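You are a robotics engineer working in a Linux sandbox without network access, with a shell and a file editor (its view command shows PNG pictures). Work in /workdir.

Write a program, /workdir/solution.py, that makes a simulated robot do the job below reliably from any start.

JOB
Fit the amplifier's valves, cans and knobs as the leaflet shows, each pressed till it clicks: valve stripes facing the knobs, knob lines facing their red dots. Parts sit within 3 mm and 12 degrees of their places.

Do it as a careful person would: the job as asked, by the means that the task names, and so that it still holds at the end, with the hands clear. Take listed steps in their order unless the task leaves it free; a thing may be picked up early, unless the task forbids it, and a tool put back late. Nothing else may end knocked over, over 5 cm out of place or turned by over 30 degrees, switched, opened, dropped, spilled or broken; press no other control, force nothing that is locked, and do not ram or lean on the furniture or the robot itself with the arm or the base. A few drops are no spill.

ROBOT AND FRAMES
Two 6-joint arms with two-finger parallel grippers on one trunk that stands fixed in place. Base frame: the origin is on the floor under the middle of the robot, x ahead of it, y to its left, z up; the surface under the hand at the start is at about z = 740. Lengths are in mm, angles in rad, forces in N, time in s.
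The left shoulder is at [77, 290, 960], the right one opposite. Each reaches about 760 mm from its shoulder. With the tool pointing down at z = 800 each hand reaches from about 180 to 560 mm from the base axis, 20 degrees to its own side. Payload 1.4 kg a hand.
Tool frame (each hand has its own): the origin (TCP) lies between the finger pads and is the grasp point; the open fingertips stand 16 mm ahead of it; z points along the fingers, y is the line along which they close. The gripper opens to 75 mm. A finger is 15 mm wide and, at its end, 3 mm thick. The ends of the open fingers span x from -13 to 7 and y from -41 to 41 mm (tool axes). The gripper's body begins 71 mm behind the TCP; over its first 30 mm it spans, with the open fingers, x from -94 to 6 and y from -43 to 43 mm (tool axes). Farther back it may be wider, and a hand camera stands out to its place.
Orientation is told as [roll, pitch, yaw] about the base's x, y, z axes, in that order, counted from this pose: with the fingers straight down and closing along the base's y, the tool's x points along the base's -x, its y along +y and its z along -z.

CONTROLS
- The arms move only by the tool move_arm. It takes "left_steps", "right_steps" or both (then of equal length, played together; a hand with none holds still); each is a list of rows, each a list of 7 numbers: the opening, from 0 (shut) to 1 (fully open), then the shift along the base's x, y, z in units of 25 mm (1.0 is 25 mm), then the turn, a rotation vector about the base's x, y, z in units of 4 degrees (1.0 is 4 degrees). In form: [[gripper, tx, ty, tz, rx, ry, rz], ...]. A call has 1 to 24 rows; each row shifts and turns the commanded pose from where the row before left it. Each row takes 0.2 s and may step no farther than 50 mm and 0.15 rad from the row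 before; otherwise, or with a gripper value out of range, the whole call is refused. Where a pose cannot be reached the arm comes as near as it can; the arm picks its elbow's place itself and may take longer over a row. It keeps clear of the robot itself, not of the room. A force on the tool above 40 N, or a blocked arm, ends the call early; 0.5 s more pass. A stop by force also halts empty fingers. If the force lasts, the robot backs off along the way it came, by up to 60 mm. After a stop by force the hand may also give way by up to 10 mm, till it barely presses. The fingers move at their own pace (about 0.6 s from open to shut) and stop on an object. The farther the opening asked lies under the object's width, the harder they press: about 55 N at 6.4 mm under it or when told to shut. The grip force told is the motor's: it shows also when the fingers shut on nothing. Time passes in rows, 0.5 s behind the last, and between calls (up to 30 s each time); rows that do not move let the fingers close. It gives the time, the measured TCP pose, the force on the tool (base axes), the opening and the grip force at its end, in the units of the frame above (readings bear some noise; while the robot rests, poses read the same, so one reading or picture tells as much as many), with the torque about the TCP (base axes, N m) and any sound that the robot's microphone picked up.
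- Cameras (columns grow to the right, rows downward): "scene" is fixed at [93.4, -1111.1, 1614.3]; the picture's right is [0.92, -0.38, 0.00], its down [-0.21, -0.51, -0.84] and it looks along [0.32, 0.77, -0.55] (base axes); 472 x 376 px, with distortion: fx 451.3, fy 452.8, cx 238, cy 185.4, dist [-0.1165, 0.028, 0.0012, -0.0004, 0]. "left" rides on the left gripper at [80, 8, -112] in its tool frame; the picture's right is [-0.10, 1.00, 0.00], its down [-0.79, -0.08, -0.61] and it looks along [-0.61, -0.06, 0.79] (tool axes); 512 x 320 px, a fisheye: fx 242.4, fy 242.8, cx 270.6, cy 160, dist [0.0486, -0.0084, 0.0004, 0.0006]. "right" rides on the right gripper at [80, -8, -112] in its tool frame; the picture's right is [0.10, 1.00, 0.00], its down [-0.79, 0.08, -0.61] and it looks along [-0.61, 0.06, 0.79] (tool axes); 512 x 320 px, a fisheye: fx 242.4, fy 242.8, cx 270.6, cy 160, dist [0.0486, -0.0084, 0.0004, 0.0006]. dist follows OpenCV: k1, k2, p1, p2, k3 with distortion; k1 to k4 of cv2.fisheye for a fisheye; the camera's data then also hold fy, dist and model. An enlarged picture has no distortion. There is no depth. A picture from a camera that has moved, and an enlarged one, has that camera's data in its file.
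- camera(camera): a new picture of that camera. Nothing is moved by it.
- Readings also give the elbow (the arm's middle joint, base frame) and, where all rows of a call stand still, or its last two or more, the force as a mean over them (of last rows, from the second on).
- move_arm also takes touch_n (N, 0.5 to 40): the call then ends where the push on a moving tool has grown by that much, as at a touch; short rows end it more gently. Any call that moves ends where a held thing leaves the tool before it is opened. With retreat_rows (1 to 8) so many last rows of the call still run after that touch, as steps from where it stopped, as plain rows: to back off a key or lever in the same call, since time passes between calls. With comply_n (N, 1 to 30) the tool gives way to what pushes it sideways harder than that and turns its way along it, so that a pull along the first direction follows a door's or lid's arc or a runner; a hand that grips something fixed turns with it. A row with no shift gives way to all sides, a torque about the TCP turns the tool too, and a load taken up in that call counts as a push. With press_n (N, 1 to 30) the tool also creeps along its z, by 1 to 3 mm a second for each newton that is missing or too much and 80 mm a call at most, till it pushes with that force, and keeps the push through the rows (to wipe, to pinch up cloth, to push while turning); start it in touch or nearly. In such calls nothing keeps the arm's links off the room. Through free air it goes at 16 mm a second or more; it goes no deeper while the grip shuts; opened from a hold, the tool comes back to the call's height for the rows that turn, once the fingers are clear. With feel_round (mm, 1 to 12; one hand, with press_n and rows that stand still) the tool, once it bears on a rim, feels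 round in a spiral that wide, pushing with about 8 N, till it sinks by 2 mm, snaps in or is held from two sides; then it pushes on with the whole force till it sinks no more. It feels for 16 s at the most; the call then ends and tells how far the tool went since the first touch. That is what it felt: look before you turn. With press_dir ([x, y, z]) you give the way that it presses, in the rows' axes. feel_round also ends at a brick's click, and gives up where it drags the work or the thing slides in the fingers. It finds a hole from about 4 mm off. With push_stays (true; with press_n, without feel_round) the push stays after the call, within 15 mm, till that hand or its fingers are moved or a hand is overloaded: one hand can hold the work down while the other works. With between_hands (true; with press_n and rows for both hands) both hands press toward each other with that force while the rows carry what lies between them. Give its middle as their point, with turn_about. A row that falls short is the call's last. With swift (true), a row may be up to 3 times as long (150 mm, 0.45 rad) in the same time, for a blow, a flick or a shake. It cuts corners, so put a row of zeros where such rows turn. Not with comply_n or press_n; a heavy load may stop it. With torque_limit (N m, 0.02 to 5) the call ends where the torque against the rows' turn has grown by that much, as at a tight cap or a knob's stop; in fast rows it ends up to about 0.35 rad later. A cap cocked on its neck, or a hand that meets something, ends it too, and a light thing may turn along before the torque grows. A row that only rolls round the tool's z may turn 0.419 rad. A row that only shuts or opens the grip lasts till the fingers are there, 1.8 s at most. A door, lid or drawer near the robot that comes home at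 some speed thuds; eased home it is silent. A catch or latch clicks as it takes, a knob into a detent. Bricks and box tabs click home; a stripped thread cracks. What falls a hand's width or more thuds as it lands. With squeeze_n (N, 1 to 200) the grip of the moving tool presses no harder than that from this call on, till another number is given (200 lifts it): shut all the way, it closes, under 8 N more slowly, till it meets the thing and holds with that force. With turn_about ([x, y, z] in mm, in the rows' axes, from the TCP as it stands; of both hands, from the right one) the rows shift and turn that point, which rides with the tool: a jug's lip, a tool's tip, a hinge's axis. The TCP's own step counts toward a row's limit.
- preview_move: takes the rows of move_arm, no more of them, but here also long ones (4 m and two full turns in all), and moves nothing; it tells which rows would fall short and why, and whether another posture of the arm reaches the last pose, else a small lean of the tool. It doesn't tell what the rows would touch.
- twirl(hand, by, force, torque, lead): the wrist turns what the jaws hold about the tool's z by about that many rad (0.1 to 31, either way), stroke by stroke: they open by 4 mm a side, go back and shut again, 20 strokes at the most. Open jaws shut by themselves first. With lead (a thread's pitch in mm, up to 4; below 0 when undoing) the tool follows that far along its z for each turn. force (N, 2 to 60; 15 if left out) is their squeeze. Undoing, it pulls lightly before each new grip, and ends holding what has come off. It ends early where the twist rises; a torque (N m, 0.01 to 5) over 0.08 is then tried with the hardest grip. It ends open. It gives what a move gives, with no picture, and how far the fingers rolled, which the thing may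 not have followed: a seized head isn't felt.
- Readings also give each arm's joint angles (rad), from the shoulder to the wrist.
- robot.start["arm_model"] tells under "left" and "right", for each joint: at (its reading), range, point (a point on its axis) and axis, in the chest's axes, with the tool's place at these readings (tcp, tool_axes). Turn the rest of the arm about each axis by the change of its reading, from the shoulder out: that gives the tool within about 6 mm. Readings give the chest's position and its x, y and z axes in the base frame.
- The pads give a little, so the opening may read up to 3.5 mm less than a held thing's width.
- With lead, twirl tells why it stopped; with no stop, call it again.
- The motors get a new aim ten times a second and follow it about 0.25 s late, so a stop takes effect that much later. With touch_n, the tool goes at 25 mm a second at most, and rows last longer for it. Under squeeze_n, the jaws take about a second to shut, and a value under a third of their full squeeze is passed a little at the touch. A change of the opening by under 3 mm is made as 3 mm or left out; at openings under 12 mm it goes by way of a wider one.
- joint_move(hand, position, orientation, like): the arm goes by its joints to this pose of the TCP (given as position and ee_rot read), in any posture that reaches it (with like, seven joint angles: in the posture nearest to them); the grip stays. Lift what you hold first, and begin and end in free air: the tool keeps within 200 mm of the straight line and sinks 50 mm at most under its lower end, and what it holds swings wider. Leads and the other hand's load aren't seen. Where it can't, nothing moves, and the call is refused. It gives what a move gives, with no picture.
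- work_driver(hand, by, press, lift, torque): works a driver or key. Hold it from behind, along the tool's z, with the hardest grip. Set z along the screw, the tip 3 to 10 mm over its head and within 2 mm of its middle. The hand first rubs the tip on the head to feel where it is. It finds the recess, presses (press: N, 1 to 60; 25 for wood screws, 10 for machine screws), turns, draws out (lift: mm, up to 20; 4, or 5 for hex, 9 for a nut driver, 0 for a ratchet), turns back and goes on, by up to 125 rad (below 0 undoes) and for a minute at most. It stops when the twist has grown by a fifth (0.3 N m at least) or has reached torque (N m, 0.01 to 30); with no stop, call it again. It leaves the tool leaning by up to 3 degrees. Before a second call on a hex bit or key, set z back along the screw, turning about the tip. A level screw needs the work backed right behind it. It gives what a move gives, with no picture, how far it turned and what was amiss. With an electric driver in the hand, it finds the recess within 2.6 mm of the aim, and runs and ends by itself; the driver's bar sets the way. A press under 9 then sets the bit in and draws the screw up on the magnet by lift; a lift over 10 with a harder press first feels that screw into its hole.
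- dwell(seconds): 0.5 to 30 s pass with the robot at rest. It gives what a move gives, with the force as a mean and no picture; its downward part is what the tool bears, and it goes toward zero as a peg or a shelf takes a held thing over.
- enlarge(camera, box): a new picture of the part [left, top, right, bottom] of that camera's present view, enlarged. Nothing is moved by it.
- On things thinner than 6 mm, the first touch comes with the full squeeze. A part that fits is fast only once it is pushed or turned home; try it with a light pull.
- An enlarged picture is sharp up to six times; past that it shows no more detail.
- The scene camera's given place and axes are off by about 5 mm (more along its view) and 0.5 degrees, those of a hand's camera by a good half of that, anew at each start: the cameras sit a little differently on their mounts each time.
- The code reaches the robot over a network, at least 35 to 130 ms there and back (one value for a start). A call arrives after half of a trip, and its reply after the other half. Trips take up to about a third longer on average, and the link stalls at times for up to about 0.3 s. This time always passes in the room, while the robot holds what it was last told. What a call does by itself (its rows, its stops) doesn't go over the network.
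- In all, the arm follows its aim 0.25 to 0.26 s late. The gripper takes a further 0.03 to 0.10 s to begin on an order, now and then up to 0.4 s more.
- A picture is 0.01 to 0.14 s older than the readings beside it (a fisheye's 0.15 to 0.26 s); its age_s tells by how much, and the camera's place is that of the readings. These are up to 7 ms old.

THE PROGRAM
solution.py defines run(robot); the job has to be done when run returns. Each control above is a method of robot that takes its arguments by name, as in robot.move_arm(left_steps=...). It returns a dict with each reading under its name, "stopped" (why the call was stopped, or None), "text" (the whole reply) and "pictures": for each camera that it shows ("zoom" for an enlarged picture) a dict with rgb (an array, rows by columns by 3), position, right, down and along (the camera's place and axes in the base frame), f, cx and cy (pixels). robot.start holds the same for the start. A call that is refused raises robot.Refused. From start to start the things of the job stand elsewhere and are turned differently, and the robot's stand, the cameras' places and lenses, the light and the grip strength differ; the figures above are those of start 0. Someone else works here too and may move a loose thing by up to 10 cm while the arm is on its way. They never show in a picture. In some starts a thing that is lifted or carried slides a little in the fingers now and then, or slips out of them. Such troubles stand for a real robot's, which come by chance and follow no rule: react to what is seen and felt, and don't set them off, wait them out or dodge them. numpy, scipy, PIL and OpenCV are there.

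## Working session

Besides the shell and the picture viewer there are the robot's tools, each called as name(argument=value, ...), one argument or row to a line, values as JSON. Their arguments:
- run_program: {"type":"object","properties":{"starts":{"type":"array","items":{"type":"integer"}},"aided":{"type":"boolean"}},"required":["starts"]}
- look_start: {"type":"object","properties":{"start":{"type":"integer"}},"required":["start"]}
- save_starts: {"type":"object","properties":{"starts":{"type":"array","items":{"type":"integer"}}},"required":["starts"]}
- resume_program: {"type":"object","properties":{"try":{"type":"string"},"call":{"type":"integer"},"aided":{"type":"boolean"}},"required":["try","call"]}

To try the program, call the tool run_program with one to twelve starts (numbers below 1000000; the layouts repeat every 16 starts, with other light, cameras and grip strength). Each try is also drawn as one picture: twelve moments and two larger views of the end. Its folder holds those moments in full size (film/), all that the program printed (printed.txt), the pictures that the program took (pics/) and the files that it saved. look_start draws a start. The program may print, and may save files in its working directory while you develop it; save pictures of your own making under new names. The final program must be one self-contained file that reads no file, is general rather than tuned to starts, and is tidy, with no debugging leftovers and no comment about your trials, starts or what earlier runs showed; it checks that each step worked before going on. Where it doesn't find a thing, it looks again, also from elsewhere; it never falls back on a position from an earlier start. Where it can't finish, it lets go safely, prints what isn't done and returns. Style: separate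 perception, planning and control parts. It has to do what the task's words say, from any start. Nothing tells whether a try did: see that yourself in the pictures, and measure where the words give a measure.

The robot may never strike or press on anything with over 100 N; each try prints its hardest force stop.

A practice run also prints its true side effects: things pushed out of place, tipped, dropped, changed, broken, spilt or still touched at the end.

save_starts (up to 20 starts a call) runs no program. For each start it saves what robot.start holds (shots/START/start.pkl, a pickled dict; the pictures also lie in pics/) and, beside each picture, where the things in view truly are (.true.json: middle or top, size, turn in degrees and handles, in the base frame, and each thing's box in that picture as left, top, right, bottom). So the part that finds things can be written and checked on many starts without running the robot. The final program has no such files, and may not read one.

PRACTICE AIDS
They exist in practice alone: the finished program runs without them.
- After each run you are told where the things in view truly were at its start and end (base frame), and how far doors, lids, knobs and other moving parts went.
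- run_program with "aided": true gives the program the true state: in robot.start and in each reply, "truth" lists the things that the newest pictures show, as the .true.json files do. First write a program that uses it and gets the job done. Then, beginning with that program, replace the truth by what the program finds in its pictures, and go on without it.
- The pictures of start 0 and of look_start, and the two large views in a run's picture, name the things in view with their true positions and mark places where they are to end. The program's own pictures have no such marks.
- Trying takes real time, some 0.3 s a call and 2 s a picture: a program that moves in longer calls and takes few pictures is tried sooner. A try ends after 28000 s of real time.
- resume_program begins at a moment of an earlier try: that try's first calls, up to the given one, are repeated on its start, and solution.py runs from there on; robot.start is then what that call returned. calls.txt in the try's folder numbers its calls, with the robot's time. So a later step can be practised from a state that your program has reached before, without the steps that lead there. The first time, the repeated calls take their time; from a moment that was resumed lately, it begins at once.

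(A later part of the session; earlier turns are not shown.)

```bash
cd /workdir; cat src/c_amplifier.py
```

```text
# ======================================================================================
# Perception: pictures, the amplifier's plate, and calibration of the arms on it
# ======================================================================================

class View:
    """A pinhole picture and the camera's pose."""

    def __init__(self, picture, camera):
        self.rgb = picture["rgb"]
        self.f = picture["f"]
        self.centre = np.array([picture["cx"], picture["cy"]], float)
        self.camera = camera
        self.size = np.array(self.rgb.shape[1::-1])
        self.slack = 0.8    # how far (mm) things may show from where this pose puts them
        self.balls = None   # centres and radii of balls that cover the robot
        self.dots = 0       # how many of the plate's dots have placed it
        self.labels = None  # the segmenter's chances, one plane for each label

    def move_to(self, camera):
        """Takes a better pose for the camera; the robot stays where it shows."""
        self.balls = apply(camera @ inverse(self.camera), self.balls[0]), self.balls[1]
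        self.camera = camera

    def chance(self, label, pixels):
        """The segmenter's chance of a label at each pixel."""
        plane = self.labels[label]
        return sample(plane, (pixels + 0.5) * np.array(plane.shape[::-1]) / self.size - 0.5) / np.float32(255)

    def scale(self, points):
        """Pixels to the millimetre at points."""
        return self.f / np.maximum((points - self.camera[:3, 3]) @ self.camera[:3, 2], 20)

    def project(self, points, camera=None):
        camera = self.camera if camera is None else camera
        v = (np.asarray(points, float) - camera[:3, 3]) @ camera[:3, :3]
        return v[..., :2] / np.maximum(v[..., 2:], 1e-3) * self.f + self.centre

    def inside(self, pixels, border=1):
        return np.all((pixels >= border) & (pixels <= self.size - 1 - border), -1)

    def rays(self, pixels):
        v = (np.asarray(pixels, float) - self.centre) / self.f
        return unit(np.concatenate([v, np.ones_like(v[..., :1])], -1) @ self.camera[:3, :3].T)

    def at_height(self, pixels, z):
        rays = self.rays(pixels)
        return self.camera[:3, 3] + rays * (z - self.camera[2, 3]) / rays[..., 2:]


def sample(image, pixels, mode=cv2.INTER_LINEAR):
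    """The image's values at an array of pixel positions."""
    flat = np.clip(pixels, -1e4, 1e4).reshape(-1, 2).astype(np.float32)
    spare = 256 - len(flat) % 256
    grid = np.pad(flat, ((0, spare), (0, 0))).reshape(-1, 256, 2)
    values = cv2.remap(image, grid, None, mode, borderMode=cv2.BORDER_REPLICATE)
    return values.reshape((-1,) + image.shape[2:])[:len(flat)].reshape(pixels.shape[:-1] + image.shape[2:])


def plane_grid(xs, ys, z=0.0):
    x, y = np.meshgrid(xs, ys)
    return np.stack([x, y, np.full(x.shape, float(z))], -1)


def parabola_peak(before, at, after):
    return (before - after) / np.minimum(2 * (before - 2 * at + after), -1e-9)


def plate_dots():
    """Centres and radii of the sockets' pin holes and the dials' dots, in the amplifier's frame."""
    dots = [(x + 8.78 * np.cos(a), y + 8.78 * np.sin(a), 0, 1.4)
            for x, y in SOCKETS for a in np.radians(np.arange(22.5, 360, 45))]
    dots += [(x - r * np.sin(k * 30 * DEG), y + r * np.cos(k * 30 * DEG), 0, 0.7 if k else 1.7)
             for x, y, r in DIALS for k in range(-4, 5)]
    return np.array(dots)[:, :3], np.array(dots)[:, 3]


DOTS, DOT_RADII = plate_dots()
DOT_STEP = 0.2      # mm between the samples that a dot is matched on
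PIXEL_BLUR = 0.6
FAINTEST = 0.15     # the least that a dot darkens the plate, as a logarithm


def dot_scores(view, camera, index, window):
    """How well a dot shows at each shift on the plate up to `window` mm; None if that leaves the picture."""
    dot, radius = DOTS[index], DOT_RADII[index]
    stretch = view.project(dot + np.eye(3)[:2], camera) - view.project(dot, camera)
    blur = PIXEL_BLUR**2 * np.linalg.inv(stretch @ stretch.T + 0.05 * np.eye(2)) + 0.02 * np.eye(2)
    half = int((radius + np.clip(2 * np.sqrt(np.trace(blur)), 1.3, 1.3 if radius == 1.4 else 2.2)) / DOT_STEP)
    edge = half + int(window / DOT_STEP)
    offsets = plane_grid(*[np.arange(-edge, edge + 1) * DOT_STEP] * 2)
    pixels = view.project(dot + offsets, camera)
    core = np.s_[edge - half:edge + half + 1, edge - half:edge + half + 1]
    if not view.inside(pixels[core][::2 * half, ::2 * half]).all():
        return None
    near = offsets[core][..., :2]
    kernel = np.exp(-0.5 * np.sum(near @ np.linalg.inv(blur) * near, -1))
    template = cv2.filter2D(np.float32(np.linalg.norm(near, axis=-1) > radius), -1, kernel)
    patch = np.log(sample(np.float32(view.rgb[..., 1]), pixels, cv2.INTER_CUBIC).clip(0) + 8)
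    depth = cv2.matchTemplate(patch, template - template.mean(), cv2.TM_CCORR) / template.var() / template.size * kernel.sum()
    return cv2.matchTemplate(np.exp(patch), template, cv2.TM_CCOEFF_NORMED) * (depth > FAINTEST)


def match_dots(view, camera, indices, window):
    """Indices and pixels of the dots seen within `window` mm of where the camera expects them."""
    found, pixels = [], []
    for index in indices:
        score = dot_scores(view, camera, index, window)
        if score is None:
            continue
        _, best, _, (u, v) = cv2.minMaxLoc(score)
        if best > 0.75 and min(u, v) > 0 and max(u, v) < len(score) - 1:
            peak = np.array([u + parabola_peak(*score[v, u - 1:u + 2]), v + parabola_peak(*score[v - 1:v + 2, u])])
            found.append(index)
            pixels.append(view.project(DOTS[index] + np.append(peak - len(score) // 2, 0) * DOT_STEP, camera))
    return np.array(found, int), np.array(pixels).reshape(-1, 2)


def common_shift(view, camera, indices, window=4.6):
    """The shift on the plate at which most of the dots show."""
    scores = [score for score in (dot_scores(view, camera, index, window) for index in indices) if score is not None]
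    shifts = plane_grid(*[np.arange(-int(window / DOT_STEP), int(window / DOT_STEP) + 1) * DOT_STEP] * 2)
    total = sum(ndimage.maximum_filter(np.maximum(score - 0.5, 0), 3) for score in scores) - 0.03 * np.sum(shifts**2, -1)
    return shifts.reshape(-1, 3)[np.argmax(total)]


def fit_camera(view, points, pixels, start, prior, spread, noise):
    """The camera pose that puts the points on the pixels, its information matrix and the misses."""
    def misses(x):
        return (view.project(points, nudged(start, x)) - pixels) / noise

    x, steps = np.zeros(6), np.repeat([1e-3, 1e-5], 3)
    for softness in (20, 10, 5, 3, 2, 2, 2):
        e = misses(x)
        J = np.stack([(misses(x + d) - e).ravel() / d.sum() for d in np.diag(steps)], 1)
        w = np.repeat(1 / (1 + np.sum(e**2, 1) / softness**2), 2)
        information = J.T @ (J * w[:, None])
        pull = difference(prior, nudged(start, x)) / spread**2
        x -= np.linalg.solve(information + np.diag(spread**-2), J.T @ (w * e.ravel()) + pull)
    return nudged(start, x), information, np.linalg.norm(misses(x), axis=1) * noise


@dataclass
class PlateFix:
    """Where a camera is in the amplifier's frame, by the dots that it sees."""
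    camera: np.ndarray
    information: np.ndarray
    dots: np.ndarray


def track_plate(view, guess, spread, indices=range(len(DOTS))):
    """Refines a camera pose (amplifier's frame) that is within about 4 mm on the plate."""
    camera = shifted(guess, -common_shift(view, guess, indices))
    for window in (2.2, 1.4, 1.0):
        found, pixels = match_dots(view, camera, indices, window)
        if len(found) < 4:
            return None
        camera, information, miss = fit_camera(view, DOTS[found], pixels, camera, guess, spread, 0.15)
    good = found[miss < 0.5]
    return PlateFix(camera, information, good) if len(good) >= max(4, 0.6 * len(found)) else None


def plate_anchors(view):
    """Places at the plate's height that look like empty sockets (kind 0) or red dots (kind 1)."""
    grid = plane_grid(np.arange(180, 800, 0.8), np.arange(-400, 400, 0.8), PLATE_Z)
    pixels = view.project(grid)
    flat = np.log(sample(view.rgb, pixels).astype(np.float32) + 8)
    seen = view.inside(pixels, 4)
    radius = np.hypot(*np.mgrid[-21:22, -21:22]) * 0.8
    socket = np.select([radius < 4.3, radius < 7.4, radius < 10.2, radius < 13.6, radius < 16],
                       [0.0, 1.0, 0.65, 1.0, 0.4], 0.8).astype(np.float32)
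    like_socket = cv2.matchTemplate(np.pad(np.exp(flat[..., 1]), 21, "edge"),
                                    cv2.GaussianBlur(socket, (0, 0), 1), cv2.TM_CCOEFF_NORMED)
    red = flat[..., 0] - flat[..., 1]
    like_dot = cv2.GaussianBlur(red, (0, 0), 1) - ndimage.grey_opening(cv2.GaussianBlur(red, (0, 0), 1), 9)
    like_dot *= cv2.GaussianBlur(flat[..., 1], (0, 0), 5) > np.percentile(flat[..., 1][seen], 50)
    anchors = []
    for kind, (score, least) in enumerate(((like_socket, 0.45), (like_dot, 0.15))):
        peaks = seen & (score > least) & (score == ndimage.maximum_filter(score, 15))
        order = np.argsort(-score[peaks])[:12]
        anchors += [(kind, complex(x, y)) for x, y, _ in grid[peaks][order]]
    return anchors


def search_plate(view, spread):
    """Finds the plate anywhere in a view whose pose is only roughly known."""
    model = [(0, complex(x, y)) for x, y in SOCKETS] + [(1, complex(x, y + r)) for x, y, r in DIALS]
    anchors = plate_anchors(view)
    guesses = {}
    for (ka, a), (kb, b) in itertools.combinations(anchors, 2):
        for (km, m), (kn, n) in itertools.permutations(model, 2):
            factor = (b - a) / (n - m)
            if (ka, kb) != (km, kn) or not 0.82 < abs(factor) < 1.2:
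                continue
            pairs = [(p, c) for kp, p in model for kc, c in anchors
                     if kp == kc and abs(a + (p - m) * factor - c) < 3 + 0.07 * min(abs(p - m), abs(p - n))]
            guesses[frozenset(pairs)] = (len(pairs) - 3 * abs(np.log(abs(factor))), pairs, a - m * factor, factor)
    for _, pairs, origin, factor in sorted(guesses.values(), key=lambda g: -g[0])[:6]:
        prior = inverse(pose(turn(2, np.angle(factor)), (origin.real, origin.imag, PLATE_Z))) @ view.camera
        points = np.array([(p.real, p.imag, 0) for p, _ in pairs])
        pixels = view.project([(c.real, c.imag, PLATE_Z) for _, c in pairs])
        camera = fit_camera(view, points, pixels, prior, prior, spread, 1.0)[0]
        fix = track_plate(view, camera, spread)
        if fix and len(fix.dots) >= 12:
            return fix
    return None


class Calibration:
    """How each arm and camera differs from its readings, learnt from views of the plate.

    An arm's terms: joint offsets, base shift and turn, camera shift and turn, and the play of its first joint.
    """
    EXPECTED = np.concatenate([np.array([0, 0.2, 0, 0, 0, 0]) * DEG, [0, 0, -1.7], np.array([0, -0.97, 0]) * DEG,
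                               [0, 0, 1.2], np.array([0, 0, 0, -0.12]) * DEG])
    SPREAD = np.concatenate([np.array([0.5, 0.3, 0.35, 2.6, 2.0, 2.6]) * DEG, [7, 4, 2], np.array([0.15, 0.35, 0.3]) * DEG,
                             [2, 2.3, 3.2], np.array([0.22, 0.22, 0.22, 0.04]) * DEG])
    SCATTER = np.array([0.35, 0.35, 0.3, 0.07 * DEG, 0.07 * DEG, 0.07 * DEG])

    def __init__(self):
        self.terms = {hand: self.EXPECTED.copy() for hand in HANDS}
        self.sightings = {hand: [] for hand in HANDS}
        self.places = []

    @property
    def amplifier(self):
        return self.amplifier_pose(self.places[-1])

    @staticmethod
    def amplifier_pose(place):
        return pose(turn(2, place[..., 2]), place * [1, 1, 0] + PLATE_Z * UP)

    def base(self, hand, terms):
        R = rotation(terms[9:12])
        return pose(R, SHOULDERS[hand] - R @ SHOULDERS[hand] + terms[6:9])

    def joint_error(self, hand, q, lag=0.0, terms=None):
        terms = self.terms[hand] if terms is None else terms
        return terms[:6] + sag(hand, q) + terms[18] * np.tanh(lag / (0.12 * DEG)) * np.eye(6)[0]

    def tool(self, hand, q, lag=0.0, terms=None):
        """The tool's true pose at the joint readings q."""
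        terms = self.terms[hand] if terms is None else terms
        return self.base(hand, terms) @ forward(hand, q + self.joint_error(hand, q, lag, terms))

    def mount(self, hand, terms=None):
        return nudged(camera_mount(hand), (self.terms[hand] if terms is None else terms)[12:18])

    def camera(self, view):
        """A view's camera pose by the readings that came with it."""
        return self.tool(view.hand, view.q, view.lag) @ self.mount(view.hand)

    def joints(self, hand, T):
        """The joint readings that put the tool truly at T, and their margin to the limits."""
        true, margin = backward(hand, inverse(self.base(hand, self.terms[hand])) @ T)
        q = true - self.joint_error(hand, true)
        return q, np.minimum(np.minimum(q - JOINT_LOW, JOINT_HIGH - q).min(-1), margin + 0.02)

    def spread(self, hand):
        """How far a camera may be from where this calibration expects it."""
        if len(self.sightings[hand]) < 3:
            return np.array([15, 15, 15, 4 * DEG, 4 * DEG, 4 * DEG])
        return self.SCATTER * (6 if len(self.sightings[hand]) < 6 else 2)

    def new_place(self, T):
        self.places.append(np.array([T[0, 3], T[1, 3], np.arctan2(T[1, 0], T[0, 0])]))

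    def add(self, hand, q, lag, fix):
        covariance = np.linalg.inv(fix.information + 1e-6 * np.eye(6)) + np.diag(self.SCATTER**2)
        weight = np.linalg.cholesky(np.linalg.inv(covariance)).T
        self.sightings[hand].append((q, lag, fix.camera, weight, len(self.places) - 1))

    def solve(self):
        data = {hand: [np.array(column) for column in zip(*self.sightings[hand][:8] + self.sightings[hand][8:][-50:])]
                for hand in HANDS}
        count = len(self.EXPECTED)
        seen_at = [sighting[-1] for hand in HANDS for sighting in self.sightings[hand]]
        settled = np.repeat(np.where(np.bincount(seen_at, minlength=len(self.places)) > 12, 100, 1e-3), 3)

        def unpack(x):
            terms = self.EXPECTED + x[:2 * count].reshape(2, count) * self.SPREAD
            return dict(zip(HANDS, terms)), x[2 * count:].reshape(-1, 3) * [1, 1, 0.01]

        def misses(x):
            terms, places = unpack(x)
            out = [x[:2 * count], (x - start)[2 * count:] * settled]
            for hand in HANDS:
                if data[hand]:
                    q, lag, seen, weight, place = data[hand]
                    expected = self.tool(hand, q, lag, terms[hand]) @ self.mount(hand, terms[hand])
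                    e = (weight @ difference(self.amplifier_pose(places[place]) @ seen, expected)[..., None])[..., 0]
                    out.append((e / (1 + np.sum(e**2, 1, keepdims=True) / 30) ** 0.25).ravel())
            return np.concatenate(out)

        start = np.concatenate([(self.terms[hand] - self.EXPECTED) / self.SPREAD for hand in HANDS]
                               + [place / [1, 1, 0.01] for place in self.places])
        self.terms, places = unpack(least_squares(misses, start, max_nfev=12, ftol=1e-4).x)
        self.places = list(places)
```

```bash
cd /workdir; cat src/d_parts.py
```

```text
# ======================================================================================
# Perception: segmenting pictures, and finding the parts, boards and leaflet in them
# ======================================================================================

class Segmenter:
    """A small U-Net that labels each pixel; its weights are at the end of this file."""
    LAYERS = ((3, 12, 24), (3, 24, 24), (1, 96, 32), (3, 32, 32), (1, 128, 32), (3, 32, 32), (1, 128, 32),
              (3, 32, 32), (3, 32, 32), (3, 32, 32), (3, 32, 24), (3, 24, 24), (1, 24, 13))
    COLOURS = np.float32([[0.4, 3, 1.5], [0.4, -3, 1.5], [0.4, 0, -3]])
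    BEST_SCALE = 2.2  # pixels to the millimetre

    def __init__(self):
        stream = io.BytesIO(lzma.decompress(base64.b85decode("".join(WEIGHTS.split()))))
        self.layers = []
        for size, inputs, outputs in self.LAYERS:
            step, bias = np.frombuffer(stream.read(4 * outputs), "<f2").astype(np.float32).reshape(2, -1)
            weights = np.frombuffer(stream.read(size * size * inputs * outputs), np.int8)
            self.layers.append((weights.reshape(size, size * inputs, outputs) * step, bias))

    def layer(self, index, x, floor=0.0):
        weights, out = self.layers[index]
        size, (rows, columns, _) = len(weights), x.shape
        x = np.pad(x, ((size // 2,) * 2, (size // 2,) * 2, (0, 0)))
        x = np.concatenate([x[:, k:k + columns] for k in range(size)], -1)
        for k in range(size):
            out = out + x[k:k + rows] @ weights[k]
        return np.maximum(out, floor)

    def __call__(self, rgb, scale):
        def halved(x):
            return np.concatenate([x[i::2, j::2] for i in (0, 1) for j in (0, 1)], -1)

        def doubled(x):
            return cv2.resize(x, None, fx=2, fy=2, interpolation=cv2.INTER_LINEAR)

        size = [16 * max(4, round(n * min(1, self.BEST_SCALE / scale) / 16)) for n in rgb.shape[1::-1]]
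        x = (np.log(cv2.resize(rgb, size, interpolation=cv2.INTER_AREA) + np.float32(12)) - 4.5) @ self.COLOURS
        levels = []
        for index in (0, 2, 4, 6):
            x = self.layer(index, halved(x))
            x = x + self.layer(index + 1, x)
            levels.append(x)
        x = levels[2] + doubled(x + self.layer(8, x))
        x = levels[1] + doubled(x + self.layer(9, x))
        x = levels[0] + doubled(self.layer(10, x))
        odds = np.exp(np.minimum(self.layer(12, x + self.layer(11, x), -60), 60))
        odds[..., :TOP] /= odds[..., :TOP].sum(-1, keepdims=True)
        odds[..., TOP:] /= 1 + odds[..., TOP:]
        return np.ascontiguousarray(np.moveaxis(np.uint8(255 * odds + 0.5), -1, 0))


def hidden(eyes, points, solids, balls):
    """Whether the sight line from each eye to each point is cut by a solid or a ball."""
    eyes, points = np.broadcast_arrays(eyes, points)
    length = np.linalg.norm(eyes - points, axis=-1)
    back = (eyes - points) / length[..., None]

    def passes(centres, radii):
        ahead = back @ centres.T - np.sum(back * points, -1, keepdims=True)
        along = np.clip(ahead, 0, length[..., None])
        square = np.sum(points**2, -1, keepdims=True) + np.sum(centres**2, -1) - 2 * points @ centres.T
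        return (square - 2 * along * ahead + along**2 < radii**2) & (along < length[..., None] - 45)

    cut = np.zeros(length.shape, bool) if balls is None else passes(balls[0], balls[1] + 1).any(-1)
    for solid in solids:
        near = passes(solid.pose[None, :3, 3], np.linalg.norm(solid.half))[..., 0] & ~cut
        if near.any():
            steps = np.minimum(np.arange(4, 240, 5), length[near, None])
            cut[near] = solid.distance(points[near, None] + back[near, None] * steps[..., None]).min(-1) < 0
    return cut


def in_sight(view, points, solids):
    """Whether each point is in the picture with nothing known before it."""
    seen = view.inside(view.project(points), 3)
    seen[seen] = ~hidden(view.camera[:3, 3], points[seen], solids, view.balls)
    return seen


CIRCLE = turn(2, np.arange(360) * DEG)[:, :, 0]


def lathe(profile, step=5):
    profile = np.array(profile, float)
    return (profile[:, 0, None, None] * CIRCLE[::step] + profile[:, 1, None, None] * UP).reshape(-1, 3)


def outlines_of(kind):
    """The convex shapes that a part shows: points, label, and the side a flat one is seen from."""
    shapes = [(lathe(profile), label, 0) for profile, label in zip(kind.pieces, (kind.label, GLASS))]
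    shapes.append((lathe(kind.pieces[0][:1]), BOTTOM, -1))
    return shapes if kind.is_valve else shapes + [(lathe(kind.pieces[0][-1:]), TOP, 1)]


BOARD_OUTLINE = [(np.vstack([10 * CIRCLE[::30] + (x, y, z) for x in (-55, 55) for y in (-90, 90) for z in (-18, 0)]), BOARD, 0)]
SHEET = apply(leaflet_sheet(np.eye(4)), plane_grid(np.linspace(-210, 210, 15), np.linspace(-148, 148, 11))[..., [0, 2, 1]]).reshape(-1, 3)


def hull_points(view, T, points, spacing):
    """Evenly spaced points on the outline of a convex body, and their outward normals in the picture."""
    points = points[apply(inverse(view.camera) @ T, points)[:, 2] > 25]
    if len(points) < 12:
        return np.zeros((0, 3)), np.zeros((0, 2))
    pixels = view.project(apply(T, points))
    ring = cv2.convexHull(pixels.astype(np.float32), returnPoints=False)[:, 0]
    ring = np.append(ring, ring[0])
    along = np.concatenate([[0], np.cumsum(np.linalg.norm(np.diff(points[ring], axis=0), axis=1))])
    marks = np.arange(spacing / 2, along[-1], spacing)
    side = np.searchsorted(along, marks) - 1
    tangent = unit(pixels[ring[side + 1]] - pixels[ring[side]])
    return np.stack([np.interp(marks, along, column) for column in points[ring].T], 1), tangent[:, ::-1] * [1, -1]


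def visible_outlines(outlines, T, views, solids, spacing=2.0):
    """For each outline in each view: the view's index, the label, and the points in sight with their normals."""
    lines = []
    for v, view in enumerate(views):
        eye = apply(inverse(T), view.camera[:3, 3])
        for cloud, label, side in outlines:
            if side == 0 or side * unit(eye - cloud.mean(0))[2] > 0.2:
                points, normals = hull_points(view, T, cloud, spacing)
                seen = in_sight(view, apply(T, points), solids)
                lines += [(v, label, points[seen], normals[seen])] * bool(seen.any())
    return lines


def fit_outlines(outlines, T, views, solids, prior, reaches=(9, 6, 4, 3, 2, 2, 1.5, 1.5), spacing=2.0):
    """The pose near T at which a thing's outlines lie best on the edges of their labels, and the share that do.

    prior(T) gives weighted misses of what else is known about the pose. Each view may
    shift by about its own slack.
    """
    steps = np.array([1e-2] * 3 + [1e-4] * 3)
    shifts, across = np.zeros((len(views), 2)), np.linspace(-1, 1, 13)
    for stage, reach in enumerate(reaches):
        if stage % 2 == 0:
            lines = visible_outlines(outlines, T, views, solids, spacing)
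        near = np.array([T] + [nudged(T, step) for step in np.diag(steps)])
        misses = np.array([prior(moved) for moved in near])
        J = (misses[1:] - misses[0]).T / steps
        slack = np.repeat([view.slack for view in views], 2) ** -2.0
        H = np.diag(np.concatenate([[1e-3] * 3 + [1] * 3, slack]))
        H[:6, :6] += J.T @ J
        b = np.concatenate([-J.T @ misses[0], -slack * shifts.ravel()])
        on_edge = [np.zeros(5)]
        for v, label, points, normals in lines:
            view, world = views[v], apply(near, points)
            scale, pixels = view.scale(world[0]), view.project(world)
            out = normals * scale[:, None]
            chance = view.chance(label, (pixels[0] + shifts[v] * scale[:, None])[:, None] + out[:, None] * reach * across[:, None])
            offset = (chance[:, 1:] + chance[:, :-1]).mean(1) * reach - reach
            on_edge.append(chance[:, :2].mean(1) * (1 - chance[:, -2:].mean(1)))
            weight = on_edge[-1] / (1 + (2 * offset / reach)**2) / (reach**2 / 9 + (1.2 / scale)**2)
            weight /= 2 if label in (TOP, BOTTOM) else 1
            J = np.zeros((len(points), len(b)))
            J[:, :6] = np.sum((pixels[1:] - pixels[0]) * normals, -1).T / steps / scale[:, None]
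            J[:, 6 + 2 * v:8 + 2 * v] = normals
            H, b = H + J.T @ (J * weight[:, None]), b + J.T @ (weight * offset)
        x = np.linalg.solve(H, b)
        T, shifts = nudged(T, x[:6]), shifts + x[6:].reshape(-1, 2)
    return T, np.concatenate(on_edge).mean()


def near_pose(kind, T, shift, tilt):
    """A prior that keeps a part near a pose, and keeps its roll."""
    about = pose(p=kind.middle)
    return lambda moved: difference(T @ about, moved @ about) / [shift, shift, shift, tilt, tilt, 1e-3]


def level_at(z):
    """A prior that keeps a thing level at a height."""
    return lambda T: np.array([(T[2, 3] - z) / 0.3, T[2, 0] / 1e-3, T[2, 1] / 1e-3])


@functools.cache
def surface_of(kind):
    """Points on a part with their normals, and whether each is glass, top and bottom."""
    rows = []
    for piece, profile in enumerate(kind.pieces):
        heights = np.arange(profile[0, 1] + 2, profile[-1, 1] - 1, 4 if kind.top < 20 else 7)
        for radius, height in zip(np.interp(heights, profile[:, 1], profile[:, 0]), heights):
            rows += [(*(radius - 1) * out[:2], height, *out, piece, 0, 0) for out in CIRCLE[::30]]
    for (radius, height), side in ((kind.pieces[0][0], -1), (kind.pieces[-1][-1], 1)):
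        shares = (0.85,) if kind.is_valve else (0.35, 0.6, 0.8)
        rows += [(*point, 0, 0, side, 0, side > 0, side < 0) for share in shares * bool(radius)
                 for point in lathe([(radius * share, height)], 40)]
    return np.array(rows, float)


def agreement(kind, poses, views, solids, roughly=False):
    """How well (0 to 1) the labels show a part at each pose, and how many views' worth of it was in sight."""
    surface = surface_of(kind)
    glass, top, bottom = surface[:, 6:].T
    points = apply(poses, surface[:, :3])
    normals = surface[:, 3:6] @ np.swapaxes(poses[:, :3, :3], 1, 2)
    total, sight = np.zeros(len(poses)), np.zeros(len(poses))
    for view in views:
        pixels = view.project(points)
        weight = np.maximum(np.sum(unit(view.camera[:3, 3] - points) * normals, -1), 0)
        weight /= weight.sum(1, keepdims=True) + 1e-6
        if roughly:
            weight *= view.inside(pixels) * in_sight(view, points.mean((0, 1))[None], solids)
        else:
            weight *= in_sight(view, points, solids)
        if not weight.any():
            continue
        chance = view.chance(kind.label, pixels)
        if kind.is_valve:
            chance = chance * (1 - 0.8 * glass) + view.chance(GLASS, pixels) * (0.6 + 0.4 * glass)
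        else:
            chance *= 1 - 0.4 * np.abs(view.chance(TOP, pixels) - top) - 0.4 * np.abs(view.chance(BOTTOM, pixels) - bottom)
        total, sight = total + np.sum(weight * chance, 1), sight + weight.sum(1)
    return total / (sight + 0.02), sight


def flipped(kind, T):
    return T @ pose(np.diag([1.0, -1, -1]), 2 * kind.middle)


def levelled(kind, T):
    """T made exactly upright or upside down if it is so within what a fit can tell."""
    axis = T[:3, 2]
    if abs(axis[2]) < np.cos((15 if kind.top < 20 else 5) * DEG):
        return T
    middle = apply(T, kind.middle)
    return along_axis(np.sign(axis[2]) * UP, middle, T[:3, 0]) @ pose(p=-kind.middle)


def refit(kind, T, views, solids):
    """A loose part's pose fitted from near T, and the share of its outlines that lie on edges."""
    for _ in range(3):
        start = T
        T, share = fit_outlines(outlines_of(kind), T, views, solids, near_pose(kind, T, 30, 1))
        if share > 0.7 or np.all(distance(start, T) < np.array([2, 0.05])):
            break
    if not kind.is_valve and np.diff(agreement(kind, np.array([T, flipped(kind, T)]), views, solids)[0]) > 0.01:
        T, share = fit_outlines(outlines_of(kind), flipped(kind, T), views, solids, near_pose(kind, flipped(kind, T), 30, 1))
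    return levelled(kind, T), share


def fit_held(kind, T, tool, views, solids, play):
    """The pose of a part between the pads of a tool, where it is expected within `play` mm of T
    unless it has slid; its agreement, and how much of it was in sight."""
    def fitted(start, play, reaches):
        near = near_pose(kind, start, play, 0.025 * play)

        def prior(moved):
            part = inverse(tool) @ moved
            return np.concatenate([near(moved), [apply(part, kind.middle)[1] / 1.5, part[1, 2] / 0.04]])

        return fit_outlines(outlines_of(kind), start, views, solids, prior, reaches)

    best, share = fitted(T, play, (4, 3, 2, 1.5, 1.5, 1.5))
    if share < 0.6:
        grip = tool @ pose(p=PAD)
        pitch, x, z = (a.ravel() for a in np.meshgrid(*[np.arange(-3, 4)] * 3))
        guesses = grip @ pose(turn(1, pitch * 12 * DEG), np.stack([x, 0 * x, z], 1) * 5.0) @ inverse(grip) @ T
        scores = agreement(kind, guesses, views, solids)[0] - 0.004 * (pitch**2 + x**2 + z**2)
        slid, slid_share = fitted(guesses[np.argmax(scores)], 6, (6, 4, 3, 2, 2, 1.5, 1.5, 1.5))
        best = slid if slid_share > share + 0.1 else best
    score, sight = agreement(kind, best[None], views, solids)
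    return best, score[0], sight[0]


def votes(views, labels, points):
    """For each label, the share of views that show it at each point; and how many views see each point."""
    total, count = np.zeros((len(labels),) + points.shape[:-1], np.float32), np.zeros(points.shape[:-1], np.float32)
    for view in views:
        blind = np.zeros(view.size[::-1], np.uint8)
        centres, radii = view.balls
        for pixel, radius, depth in zip(view.project(centres), radii, apply(inverse(view.camera), centres)[:, 2]):
            if depth > radius + 8:
                cv2.circle(blind, [int(p) for p in pixel], int(1.1 * radius * view.f / depth), 1, -1)
        pixels = view.project(points)
        seen = view.inside(pixels) & (view.scale(points) > 0.55)
        seen[seen] = sample(blind, pixels[seen], cv2.INTER_NEAREST) == 0
        count += seen
        for row, label in zip(total, labels):
            row[seen] += view.chance(label, pixels[seen])
    return total / (count + 0.7), count


def all_axes(count=300):
    heights = np.linspace(-1, 1, count)
    return unit(CIRCLE[np.arange(count) * 137 % 360] * np.sqrt(1 - heights**2)[:, None] + heights[:, None] * UP)


def detect_parts(kinds, views, low, high, solids, taken):
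    """Parts that the views show between two corners of the table besides those taken, the surest first."""
    cells = np.stack(np.meshgrid(*map(np.arange, (*low, 744), (*high, 870), (6.0,) * 3), indexing="ij"), -1)
    found = []
    for kind, share in zip(kinds, votes(views, [kind.label for kind in kinds], cells)[0]):
        share = ndimage.gaussian_filter(share**2, 2.0 if kind is CAN else 1.0)
        peaks = (share > 0.04) & (share == ndimage.maximum_filter(share, 5))
        centres = cells[peaks][np.argsort(-share[peaks])]
        for solid in (solid for part in taken for solid in part_solids(part.kind, part.pose)):
            centres = centres[solid.distance(centres) > 3]
        for centre in centres[:len(kind.places) + 2]:
            guesses = along_axis(all_axes(), centre) @ pose(p=-kind.pieces[0][-1, 1] / 2 * UP)
            scores = agreement(kind, guesses, views, solids, roughly=True)[0]
            best = guesses[np.argmax(scores)]
            second = guesses[np.argmax(scores * (np.abs(guesses[:, :3, 2] @ best[:3, 2]) < 0.7))]
            T, share = max((refit(kind, T, views, solids) for T in (best, second)), key=lambda fit: fit[1])
            (score,), (sight,) = agreement(kind, T[None], views, solids)
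            if score > 0.55 and sight > 1.3 and TABLE_Z + 3 < apply(T, kind.middle)[2] < 880:
                found.append((Part(kind, T), (score + share) * sight / (sight + 0.3)))
    parts = []
    for part, _ in sorted(found, key=lambda pair: -pair[1]):
        if not any(overlap(part, other) for other in taken + parts):
            parts.append(part)
    return parts


def overlap(a, b):
    """Whether two parts would stand in the same place."""
    core = apply(a.pose, np.linspace(0.2, 0.8, 5)[:, None] * 2 * a.kind.middle)
    return min(solid.distance(core).min() for solid in part_solids(b.kind, b.pose)) < 4


def detect_boards(views, solids):
    cells = plane_grid(np.arange(200, 900, 6.0), np.arange(-650, 650, 6.0), BOARD_Z)
    share = votes(views, [BOARD], cells)[0][0]
    offsets = plane_grid(np.arange(-20, 21) * 6.0, np.arange(-20, 21) * 6.0)
    angles = np.arange(0, 180, 6) * DEG
    shapes = [np.all(np.abs(offsets @ turn(2, angle))[..., :2] < (65, 100), -1) for angle in angles]
    boards = []
    for _ in range(2):
        scores = np.array([cv2.filter2D(share, -1, np.float32(shape / shape.sum())) for shape in shapes])
        k, row, column = np.unravel_index(np.argmax(scores), scores.shape)
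        if scores.max() > 0.3:
            boards.append(fit_board(pose(turn(2, angles[k]), cells[row, column]), views, solids))
            share[board_solid(boards[-1]).distance(cells) < 12] = 0
    return boards


def fit_board(T, views, solids, doubt=30.0):
    def prior(moved):
        return np.concatenate([level_at(BOARD_Z)(moved), difference(T, moved)[[0, 1, 5]] * [1, 1, 100] / doubt])

    return fit_outlines(BOARD_OUTLINE, T, views, solids, prior, (12, 8, 6, 4, 3, 3), 8)[0]


def detect_leaflet(views, solids):
    cells = np.stack(np.meshgrid(np.arange(560, 1060, 10.0), np.arange(-600, 600, 10.0), np.arange(745, 1010, 10.0),
                                 indexing="ij"), -1)
    share, count = votes(views, [LEAFLET], cells)
    evidence = (share[0] - 0.35) * (count > 0)
    x, y, yaw = np.meshgrid(np.arange(690, 940, 10), np.arange(-380, 380, 20), np.arange(-120, -59, 5) * DEG)
    guesses = pose(turn(2, yaw.ravel()), np.stack([x.ravel(), y.ravel(), np.full(x.size, TABLE_Z)], 1))
    index = (apply(guesses, SHEET) - cells[0, 0, 0]) / 10
    scores = ndimage.map_coordinates(evidence, np.moveaxis(index, -1, 0), order=0).mean(1)
    if scores.max() < 0.1:
        return None
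    guesses, scores = guesses[scores > scores.max() / 2], scores[scores > scores.max() / 2]
    sheets, hits = inverse(leaflet_sheet(guesses)), []
    for view in views:
        pixels = plane_grid(*(np.arange(20, size, 40) for size in view.size))[..., :2].reshape(-1, 2)
        eyes = apply(sheets, view.camera[:3, 3])[:, None]
        rays = view.rays(pixels[view.chance(LEAFLET, pixels) > 0.8]) @ np.swapaxes(sheets[:, :3, :3], 1, 2)
        hits.append(np.all(np.abs(eyes - rays * eyes[..., 1:2] / rays[..., 1:2]) < (210, 1, 149), -1))
    best = guesses[np.argmax(scores + np.hstack(hits).mean(1))]
    return fit_outlines([(SHEET, LEAFLET, 0)], best, views, solids, level_at(TABLE_Z),
                        (30, 22, 16, 12, 10, 10), 12)[0]


def mark_patches(kind):
    """Rows of points round a part that its mark would cross, and their normals."""
    if kind.is_valve:
        heights = np.linspace(3, kind.pieces[0][-1, 1] - 2, 6)
        return 15.4 * CIRCLE + heights[:, None, None] * UP, CIRCLE
    radii = np.linspace(0.5, 0.88, 6) * kind.width / 2
    return radii[:, None, None] * CIRCLE + kind.top * UP, np.tile(UP, (360, 1))


def read_mark(part, views, solids):
    """Updates the odds of where a part's mark is, and rolls its pose to the likeliest place."""
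    if part.kind.facing is None:
        return
    points, normals = mark_patches(part.kind)
    points, normals = apply(part.pose, points), normals @ part.pose[:3, :3].T
    total, watched = np.zeros(360), np.zeros(360)
    for view in views:
        pixels = view.project(points)
        weight = face_on(part.kind, view.camera[:3, 3], points, normals) * in_sight(view, points, solids)
        weight *= np.maximum(view.chance(part.kind.label, pixels), view.chance(MARK, pixels))
        weight *= min(view.scale(part.middle) / 1.6, 1)**2
        total, watched = total + np.mean(weight * view.chance(MARK, pixels), 0), watched + weight.mean(0)
    profile = total / (watched + 0.15)
    peak = np.argmax(ndimage.gaussian_filter1d(profile, 4, mode="wrap"))
    if profile[peak] > 0.4:
        around = peak + np.arange(-20, 21)
        angle = np.average(around, weights=profile[around % 360]**2)
        whole = watched[around[8:-8] % 360].min() > 0.12
        odds = np.exp(-0.5 * (wrapped((np.arange(360) - angle) * DEG) / DEG / (2 if whole else 5.5))**2)
        odds *= 1 if whole else part.odds + 1e-4
    else:
        odds = (part.odds + 1e-5) * np.exp(-4 * ndimage.uniform_filter1d(np.minimum(watched - 4 * total, 1.5), 12, mode="wrap"))
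    peak = np.argmax(ndimage.gaussian_filter1d(odds, 3, mode="wrap"))
    part.pose, part.odds = part.pose @ pose(turn(2, peak * DEG)), np.roll(odds / odds.sum(), -peak)


def face_on(kind, eyes, points, normals):
    """How well (0 to 1) each eye would see a mark at each point of a part; a knob's top glares when seen aslant."""
    return np.clip(2.5 * np.sum(unit(eyes - points) * normals, -1) - (0.4 if kind.is_valve else 0.85), 0, 1)
```

```bash
cd /workdir; cat src/d_scene.py src/f_control.py
```

```text
class Scene:
    """What is known of the things on the table, kept up to date from views."""
    TABLE = ((250, -620), (860, 620))
    ANY_LEAFLET = box(np.eye(4), (650, -450, 700), (950, 450, 1010))

    def __init__(self):
        self.calibration, self.segmenter = Calibration(), Segmenter()
        self.boards, self.leaflet = [], None
        self.loose = []
        self.fitted = []    # kind and place of each part that is home

    def home(self, kind, place):
        return seat(kind, place, self.calibration.amplifier)

    def open_places(self, kind):
        return [place for place in kind.places if (kind, place) not in self.fitted]

    def loose_parts(self, kind):
        return [part for part in self.loose if part.kind is kind]

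    def complete(self):
        """Whether all things of the job have been found."""
        return self.leaflet is not None and all(len(self.loose_parts(kind)) >= len(self.open_places(kind)) for kind in KINDS)

    def fixtures(self):
        """The solids of all that is known and is no loose part."""
        solids = [board_solid(T) for T in self.boards]
        solids += [leaflet_solid(self.leaflet)] if self.leaflet is not None else []
        solids += amplifier_solids(self.calibration.amplifier) if self.calibration.places else []
        return solids + [solid for kind, place in self.fitted for solid in part_solids(kind, self.home(kind, place))]

    def solids(self, without=None):
        return self.fixtures() + [solid for part in self.loose if part is not without
                                  for solid in part_solids(part.kind, part.pose)]

    def obstacles(self, without=None):
        """The known solids, and wherever the leaflet may stand until it is found."""
        return self.solids(without) + [self.ANY_LEAFLET] * (self.leaflet is None)

    def fix_on_plate(self, view, search=False):
        """Places a view by the plate's dots, if it shows them, and learns from it."""
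        calibration, fix = self.calibration, None
        spread, trusted = calibration.spread(view.hand), len(calibration.sightings[view.hand]) >= 3
        if trusted:
            fix = track_plate(view, inverse(calibration.amplifier) @ view.camera, spread)
        if fix is None and search:
            fix = search_plate(view, spread)
            found = None if fix is None else view.camera @ inverse(fix.camera)
            if fix and (not calibration.places or trusted and np.any(distance(found, calibration.amplifier) > np.array([8, 0.04]))):
                calibration.new_place(found)
        if fix is None:
            return
        if len(fix.dots) >= 12:
            calibration.add(view.hand, view.q, view.lag, fix)
            calibration.solve()
        view.move_to(calibration.amplifier @ fix.camera)
        view.dots, view.slack = len(fix.dots), 0.2 if len(fix.dots) >= 12 else 0.5

    def fix_like(self, view, anchor):
        """Places a view by an earlier one from the same posture, if that saw more of the plate."""
        if anchor.dots > view.dots and joint_travel(anchor.q, view.q) < 6:
            view.move_to(anchor.camera @ inverse(self.calibration.camera(anchor)) @ self.calibration.camera(view))
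            view.dots, view.slack = anchor.dots, anchor.slack

    def map(self, views):
        """Finds the boards, the leaflet and the loose parts in views of the whole table."""
        amplifier = amplifier_solids(self.calibration.amplifier)
        if not self.fitted:
            self.boards = detect_boards(views, amplifier)
        if not self.fitted or self.leaflet is None:
            self.leaflet = detect_leaflet(views, amplifier)
        self.revise(views, *self.TABLE)

    def revise(self, views, low, high):
        """Brings the loose parts between two corners of the table up to date."""
        confirmed, unseen = [], []
        for part in self.loose:
            solids = self.solids(part)
            if np.any(part.middle[:2] < low) or np.any(part.middle[:2] > high) \
                    or agreement(part.kind, part.pose[None], views, solids)[1] < 1.2:
                unseen.append(part)
                continue
            T = refit(part.kind, part.pose, views, solids)[0]
            if agreement(part.kind, T[None], views, solids)[0] > 0.55 and not any(overlap(Part(part.kind, T), other) for other in confirmed):
                if T[:3, 2] @ part.pose[:3, 2] < 0.9 or np.linalg.norm(apply(T, part.kind.middle) - part.middle) > 6:
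                    part.may_have_rolled(180)
                part.pose = T
                confirmed.append(part)
        taken = confirmed + [Part(kind, self.home(kind, place)) for kind, place in self.fitted]
        wanted = [kind for kind in KINDS if sum(part.kind is kind for part in taken) < len(kind.places)]
        found = detect_parts(wanted, views, low, high, self.fixtures(), taken)
        unseen = [part for part in unseen if not any(overlap(part, other) for other in confirmed + found)]
        self.loose = confirmed + found + unseen
        for part in confirmed + found:
            read_mark(part, views, self.solids(part))

    def revise_near(self, views, point, reach=110):
        for k, T in enumerate(self.boards):
            if board_solid(T).distance(point) < reach:
                others = [solid for solid in self.solids() if solid.round or solid.half[2] > 10]
                self.boards[k] = fit_board(T, views, others, 1.5)
        self.revise(views, point[:2] - reach, point[:2] + reach)

    def strike_missing(self, views):
        """Takes each part off the fitted ones that the views show not to be in its place."""
        for kind, place in list(self.fitted):
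            home = self.home(kind, place)
            others = [solid for solid in self.solids() if solid.distance(apply(home, kind.middle)) > 0]
            (score,), (sight,) = agreement(kind, home[None], views, others)
            if sight > 1 and score < 0.2 and not (kind is DRIVER and (CAN, place) in self.fitted):
                print(f"A {kind.name} is no longer in its place.")
                self.fitted.remove((kind, place))

    def least_seen(self, views, side):
        """The place on one side of the table that most needs another view, and how well it is seen."""
        cells = plane_grid(np.arange(330, 790, 30.0), side * np.arange(0, 540, 30.0), 765)
        solids = self.fixtures()
        seen = sum((in_sight(view, cells, solids) * np.minimum(view.scale(cells), 1)**2 for view in views), 0 * cells[..., 0])
        covered = np.min([solid.distance(cells) for solid in solids if solid.half[2] > 20], 0) < 25
        need = ndimage.gaussian_filter(np.exp(-seen) * ~covered, 2)
        k = np.unravel_index(np.argmax(need), need.shape)
        return cells[k], -np.log(need[k] + 1e-9)
# ======================================================================================
# Control
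# ======================================================================================

class Trouble(Exception):
    """A step did not work out."""


class Arms:
    """Drives the arms by their joints' readings, and takes calibrated pictures."""
    STICTION = np.array([0.13, 0.33, 0.12, 0.2, 0.22, 0.2]) * DEG
    FISHEYE = (np.array([[242.4, 0, 270.6], [0, 242.8, 160], [0, 0, 1]]), np.array([0.0486, -0.0084, 0.0004, 0.0006]))

    def __init__(self, robot, calibration):
        self.robot, self.calibration = robot, calibration
        self.reply = robot.start
        self.command = {hand: self.read_pose(hand) for hand in HANDS}
        self.opening = {hand: FULL_OPENING for hand in HANDS}
        self.droop = {hand: np.zeros(6) for hand in HANDS}
        self.sounds = []
        self.rows = {hand: 0 for hand in HANDS}     # played since the commanded pose was last set outright

    def read_pose(self, hand):
        R = Rotation.from_euler("xyz", self.reply[f"{hand}_ee_rot"]).as_matrix()
        return pose(R @ TOOL_DOWN, self.reply[f"{hand}_position"])

    def joints(self, hand):
        return backward(hand, self.read_pose(hand))[0]

    def aim(self, hand):
        return backward(hand, self.command[hand])[0]

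    def tool(self, hand):
        q = self.joints(hand)
        return self.calibration.tool(hand, q, self.aim(hand) - q)

    def width(self, hand):
        return self.reply[f"{hand}_gripper_width"]

    def call(self, control, **arguments):
        """Runs a control and keeps its readings and sounds; tells what went wrong, if anything."""
        try:
            self.reply = getattr(self.robot, control)(**arguments)
        except self.robot.Refused as refusal:
            return f"refused: {refusal}"
        self.sounds += [line for line in self.reply["text"].splitlines() if line.startswith("heard")]
        return self.reply["stopped"] or "a row fell short" * ("out of reach" in self.reply["text"])

    def play(self, hand, postures, rest=0):
        """Commands one posture per row, then `rest` still rows. Raises Trouble at a stop."""
        poses = list(forward(hand, np.reshape(postures, (-1, 6))))
        poses += [poses[-1] if poses else self.command[hand]] * rest
        for first in range(0, len(poses), 24):
            rows = []
            for T in poses[first:first + 24]:
                before, self.command[hand] = self.command[hand], T
                rows.append([float(self.opening[hand] / FULL_OPENING), *((T[:3, 3] - before[:3, 3]) / 25).tolist(),
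                             *(rotation_vector(T[:3, :3] @ before[:3, :3].T) / (4 * DEG)).tolist()])
            self.rows[hand] += len(rows)
            why = self.call("move_arm", **{f"{hand}_steps": rows})
            if why:
                self.wait()
                self.set_command(hand, self.read_pose(hand))
                raise Trouble(f"the {hand} arm: {why}")

    def set_command(self, hand, T):
        """Sets the commanded pose outright, which clears the errors that rows add up."""
        angles = Rotation.from_matrix(T[:3, :3] @ TOOL_DOWN).as_euler("xyz")
        self.command[hand] = T
        if not self.call("joint_move", hand=hand, position=T[:3, 3].tolist(), orientation=angles.tolist(),
                         like=self.reply[f"{hand}_joint angles"]):
            self.rows[hand] = 0

    def travel(self, hand, path):
        """Moves through free air and comes to rest."""
        self.follow(hand, path, rest=2)
        if self.rows[hand] > 80:
            self.set_command(hand, self.command[hand])

    def follow(self, hand, path, step=40.0, rest=0):
        """Moves through postures at up to `step` mm a row, gently at both ends."""
        path = np.vstack([self.aim(hand), *path])
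        fine = np.vstack([np.linspace(a, b, 12, endpoint=False) for a, b in zip(path, path[1:])] + [path[-1]])
        far, angle = distance(forward(hand, fine[:-1]), forward(hand, fine[1:]))
        along = np.concatenate([[0], np.cumsum(np.maximum(far / step, angle / min(0.13, step / 150)) + 1e-9)])
        count = int(np.ceil(along[-1])) + 2
        speed = np.minimum(np.minimum(np.arange(count) + 1, np.arange(count, 0, -1)) / 3, 1)
        marks = np.cumsum(speed) / speed.sum() * along[-1]
        self.play(hand, np.stack([np.interp(marks, along, column) for column in fine.T], 1), rest)

    def slide(self, hand, T, step=15.0, learn=0.0):
        """Moves the tool in a straight line, leading each joint by its friction and its droop.
        In free air, a share of the miss is learnt as droop."""
        q, margin = self.calibration.joints(hand, straight(self.tool(hand), T, 8))
        if margin.min() < 0:
            raise Trouble(f"the {hand} arm cannot reach along its way")
        heading = np.diff(np.vstack([self.joints(hand), q]), axis=0)
        self.follow(hand, q + self.droop[hand] + self.STICTION * np.clip(heading / (0.15 * DEG), -1, 1), step, 1)
        droop = self.droop[hand] + learn * (q[-1] - self.calibration.joints(hand, self.tool(hand))[0])
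        self.droop[hand] = np.clip(droop, -0.7 * DEG, 0.7 * DEG)

    def miss(self, hand, T, point=PAD):
        return apply(T, point) - apply(self.tool(hand), point)

    def reach(self, hand, T, step, tolerance, tries=4):
        """Slides the tool to a pose, and corrects it until the pads are within tolerance."""
        for _ in range(tries):
            self.slide(hand, T, step, 0.4)
            if np.linalg.norm(self.miss(hand, T)) < tolerance:
                break

    def push(self, hand, force):
        """One stroke in which the pads bear down with a force, by leading the soft joints."""
        q = self.joints(hand) + self.droop[hand]
        path = q + np.linspace(0, 1, 41)[:, None] * force * pressing_lead(hand, q)
        path = np.clip(path, JOINT_LOW + 0.02, JOINT_HIGH - 0.02)
        far, angle = distance(forward(hand, path[:-1]), forward(hand, path[1:]))
        count = int(np.clip(np.ceil(40 * max(far.max() / 44, angle.max() / 0.13)), 4, 10))
        ramp = path[np.rint(np.linspace(0, 40, count + 1)).astype(int)]
        try:
            self.play(hand, np.vstack([ramp[1:], ramp[-1], ramp[::-1], ramp[0]]))
        except Trouble:
            pass    # a stop on force has ended the stroke, which is all it could do anyway

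    def clicked(self):
        """Whether a click was heard since the last time of asking."""
        heard, self.sounds = any("snap" in sound or "click" in sound for sound in self.sounds), []
        return heard

    def set_opening(self, hand, opening):
        self.opening[hand] = min(opening, FULL_OPENING)
        self.play(hand, [], 2)

    def shut(self, hand):
        self.opening[hand] = 0.0
        self.play(hand, [], 4)

    def wait(self):
        self.call("dwell", seconds=0.5)

    def look(self, hand, target, radius):
        """An enlarged picture of the ball about the target."""
        x, y, z = apply(inverse(self.tool(hand) @ self.calibration.mount(hand)), target)
        z = max(z, 30)
        ends = np.array([[(x - radius, y), (x + radius, y), (x, y)]]) / z
        left, right, middle = cv2.fisheye.distortPoints(ends, *self.FISHEYE)[0]
        row = np.clip(middle[1], 5, 315)
        window = [np.clip(left[0], 0, 480), row - 4, np.clip(right[0], 32, 512), row + 4]
        picture = self.robot.enlarge(camera=hand, box=[int(round(v)) for v in window])["pictures"]["zoom"]
        q = self.joints(hand)
        view = View(picture, None)
        view.hand, view.q, view.lag, view.width = hand, q, self.aim(hand) - q, self.width(hand)
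        view.camera = self.calibration.camera(view)
        return view
```

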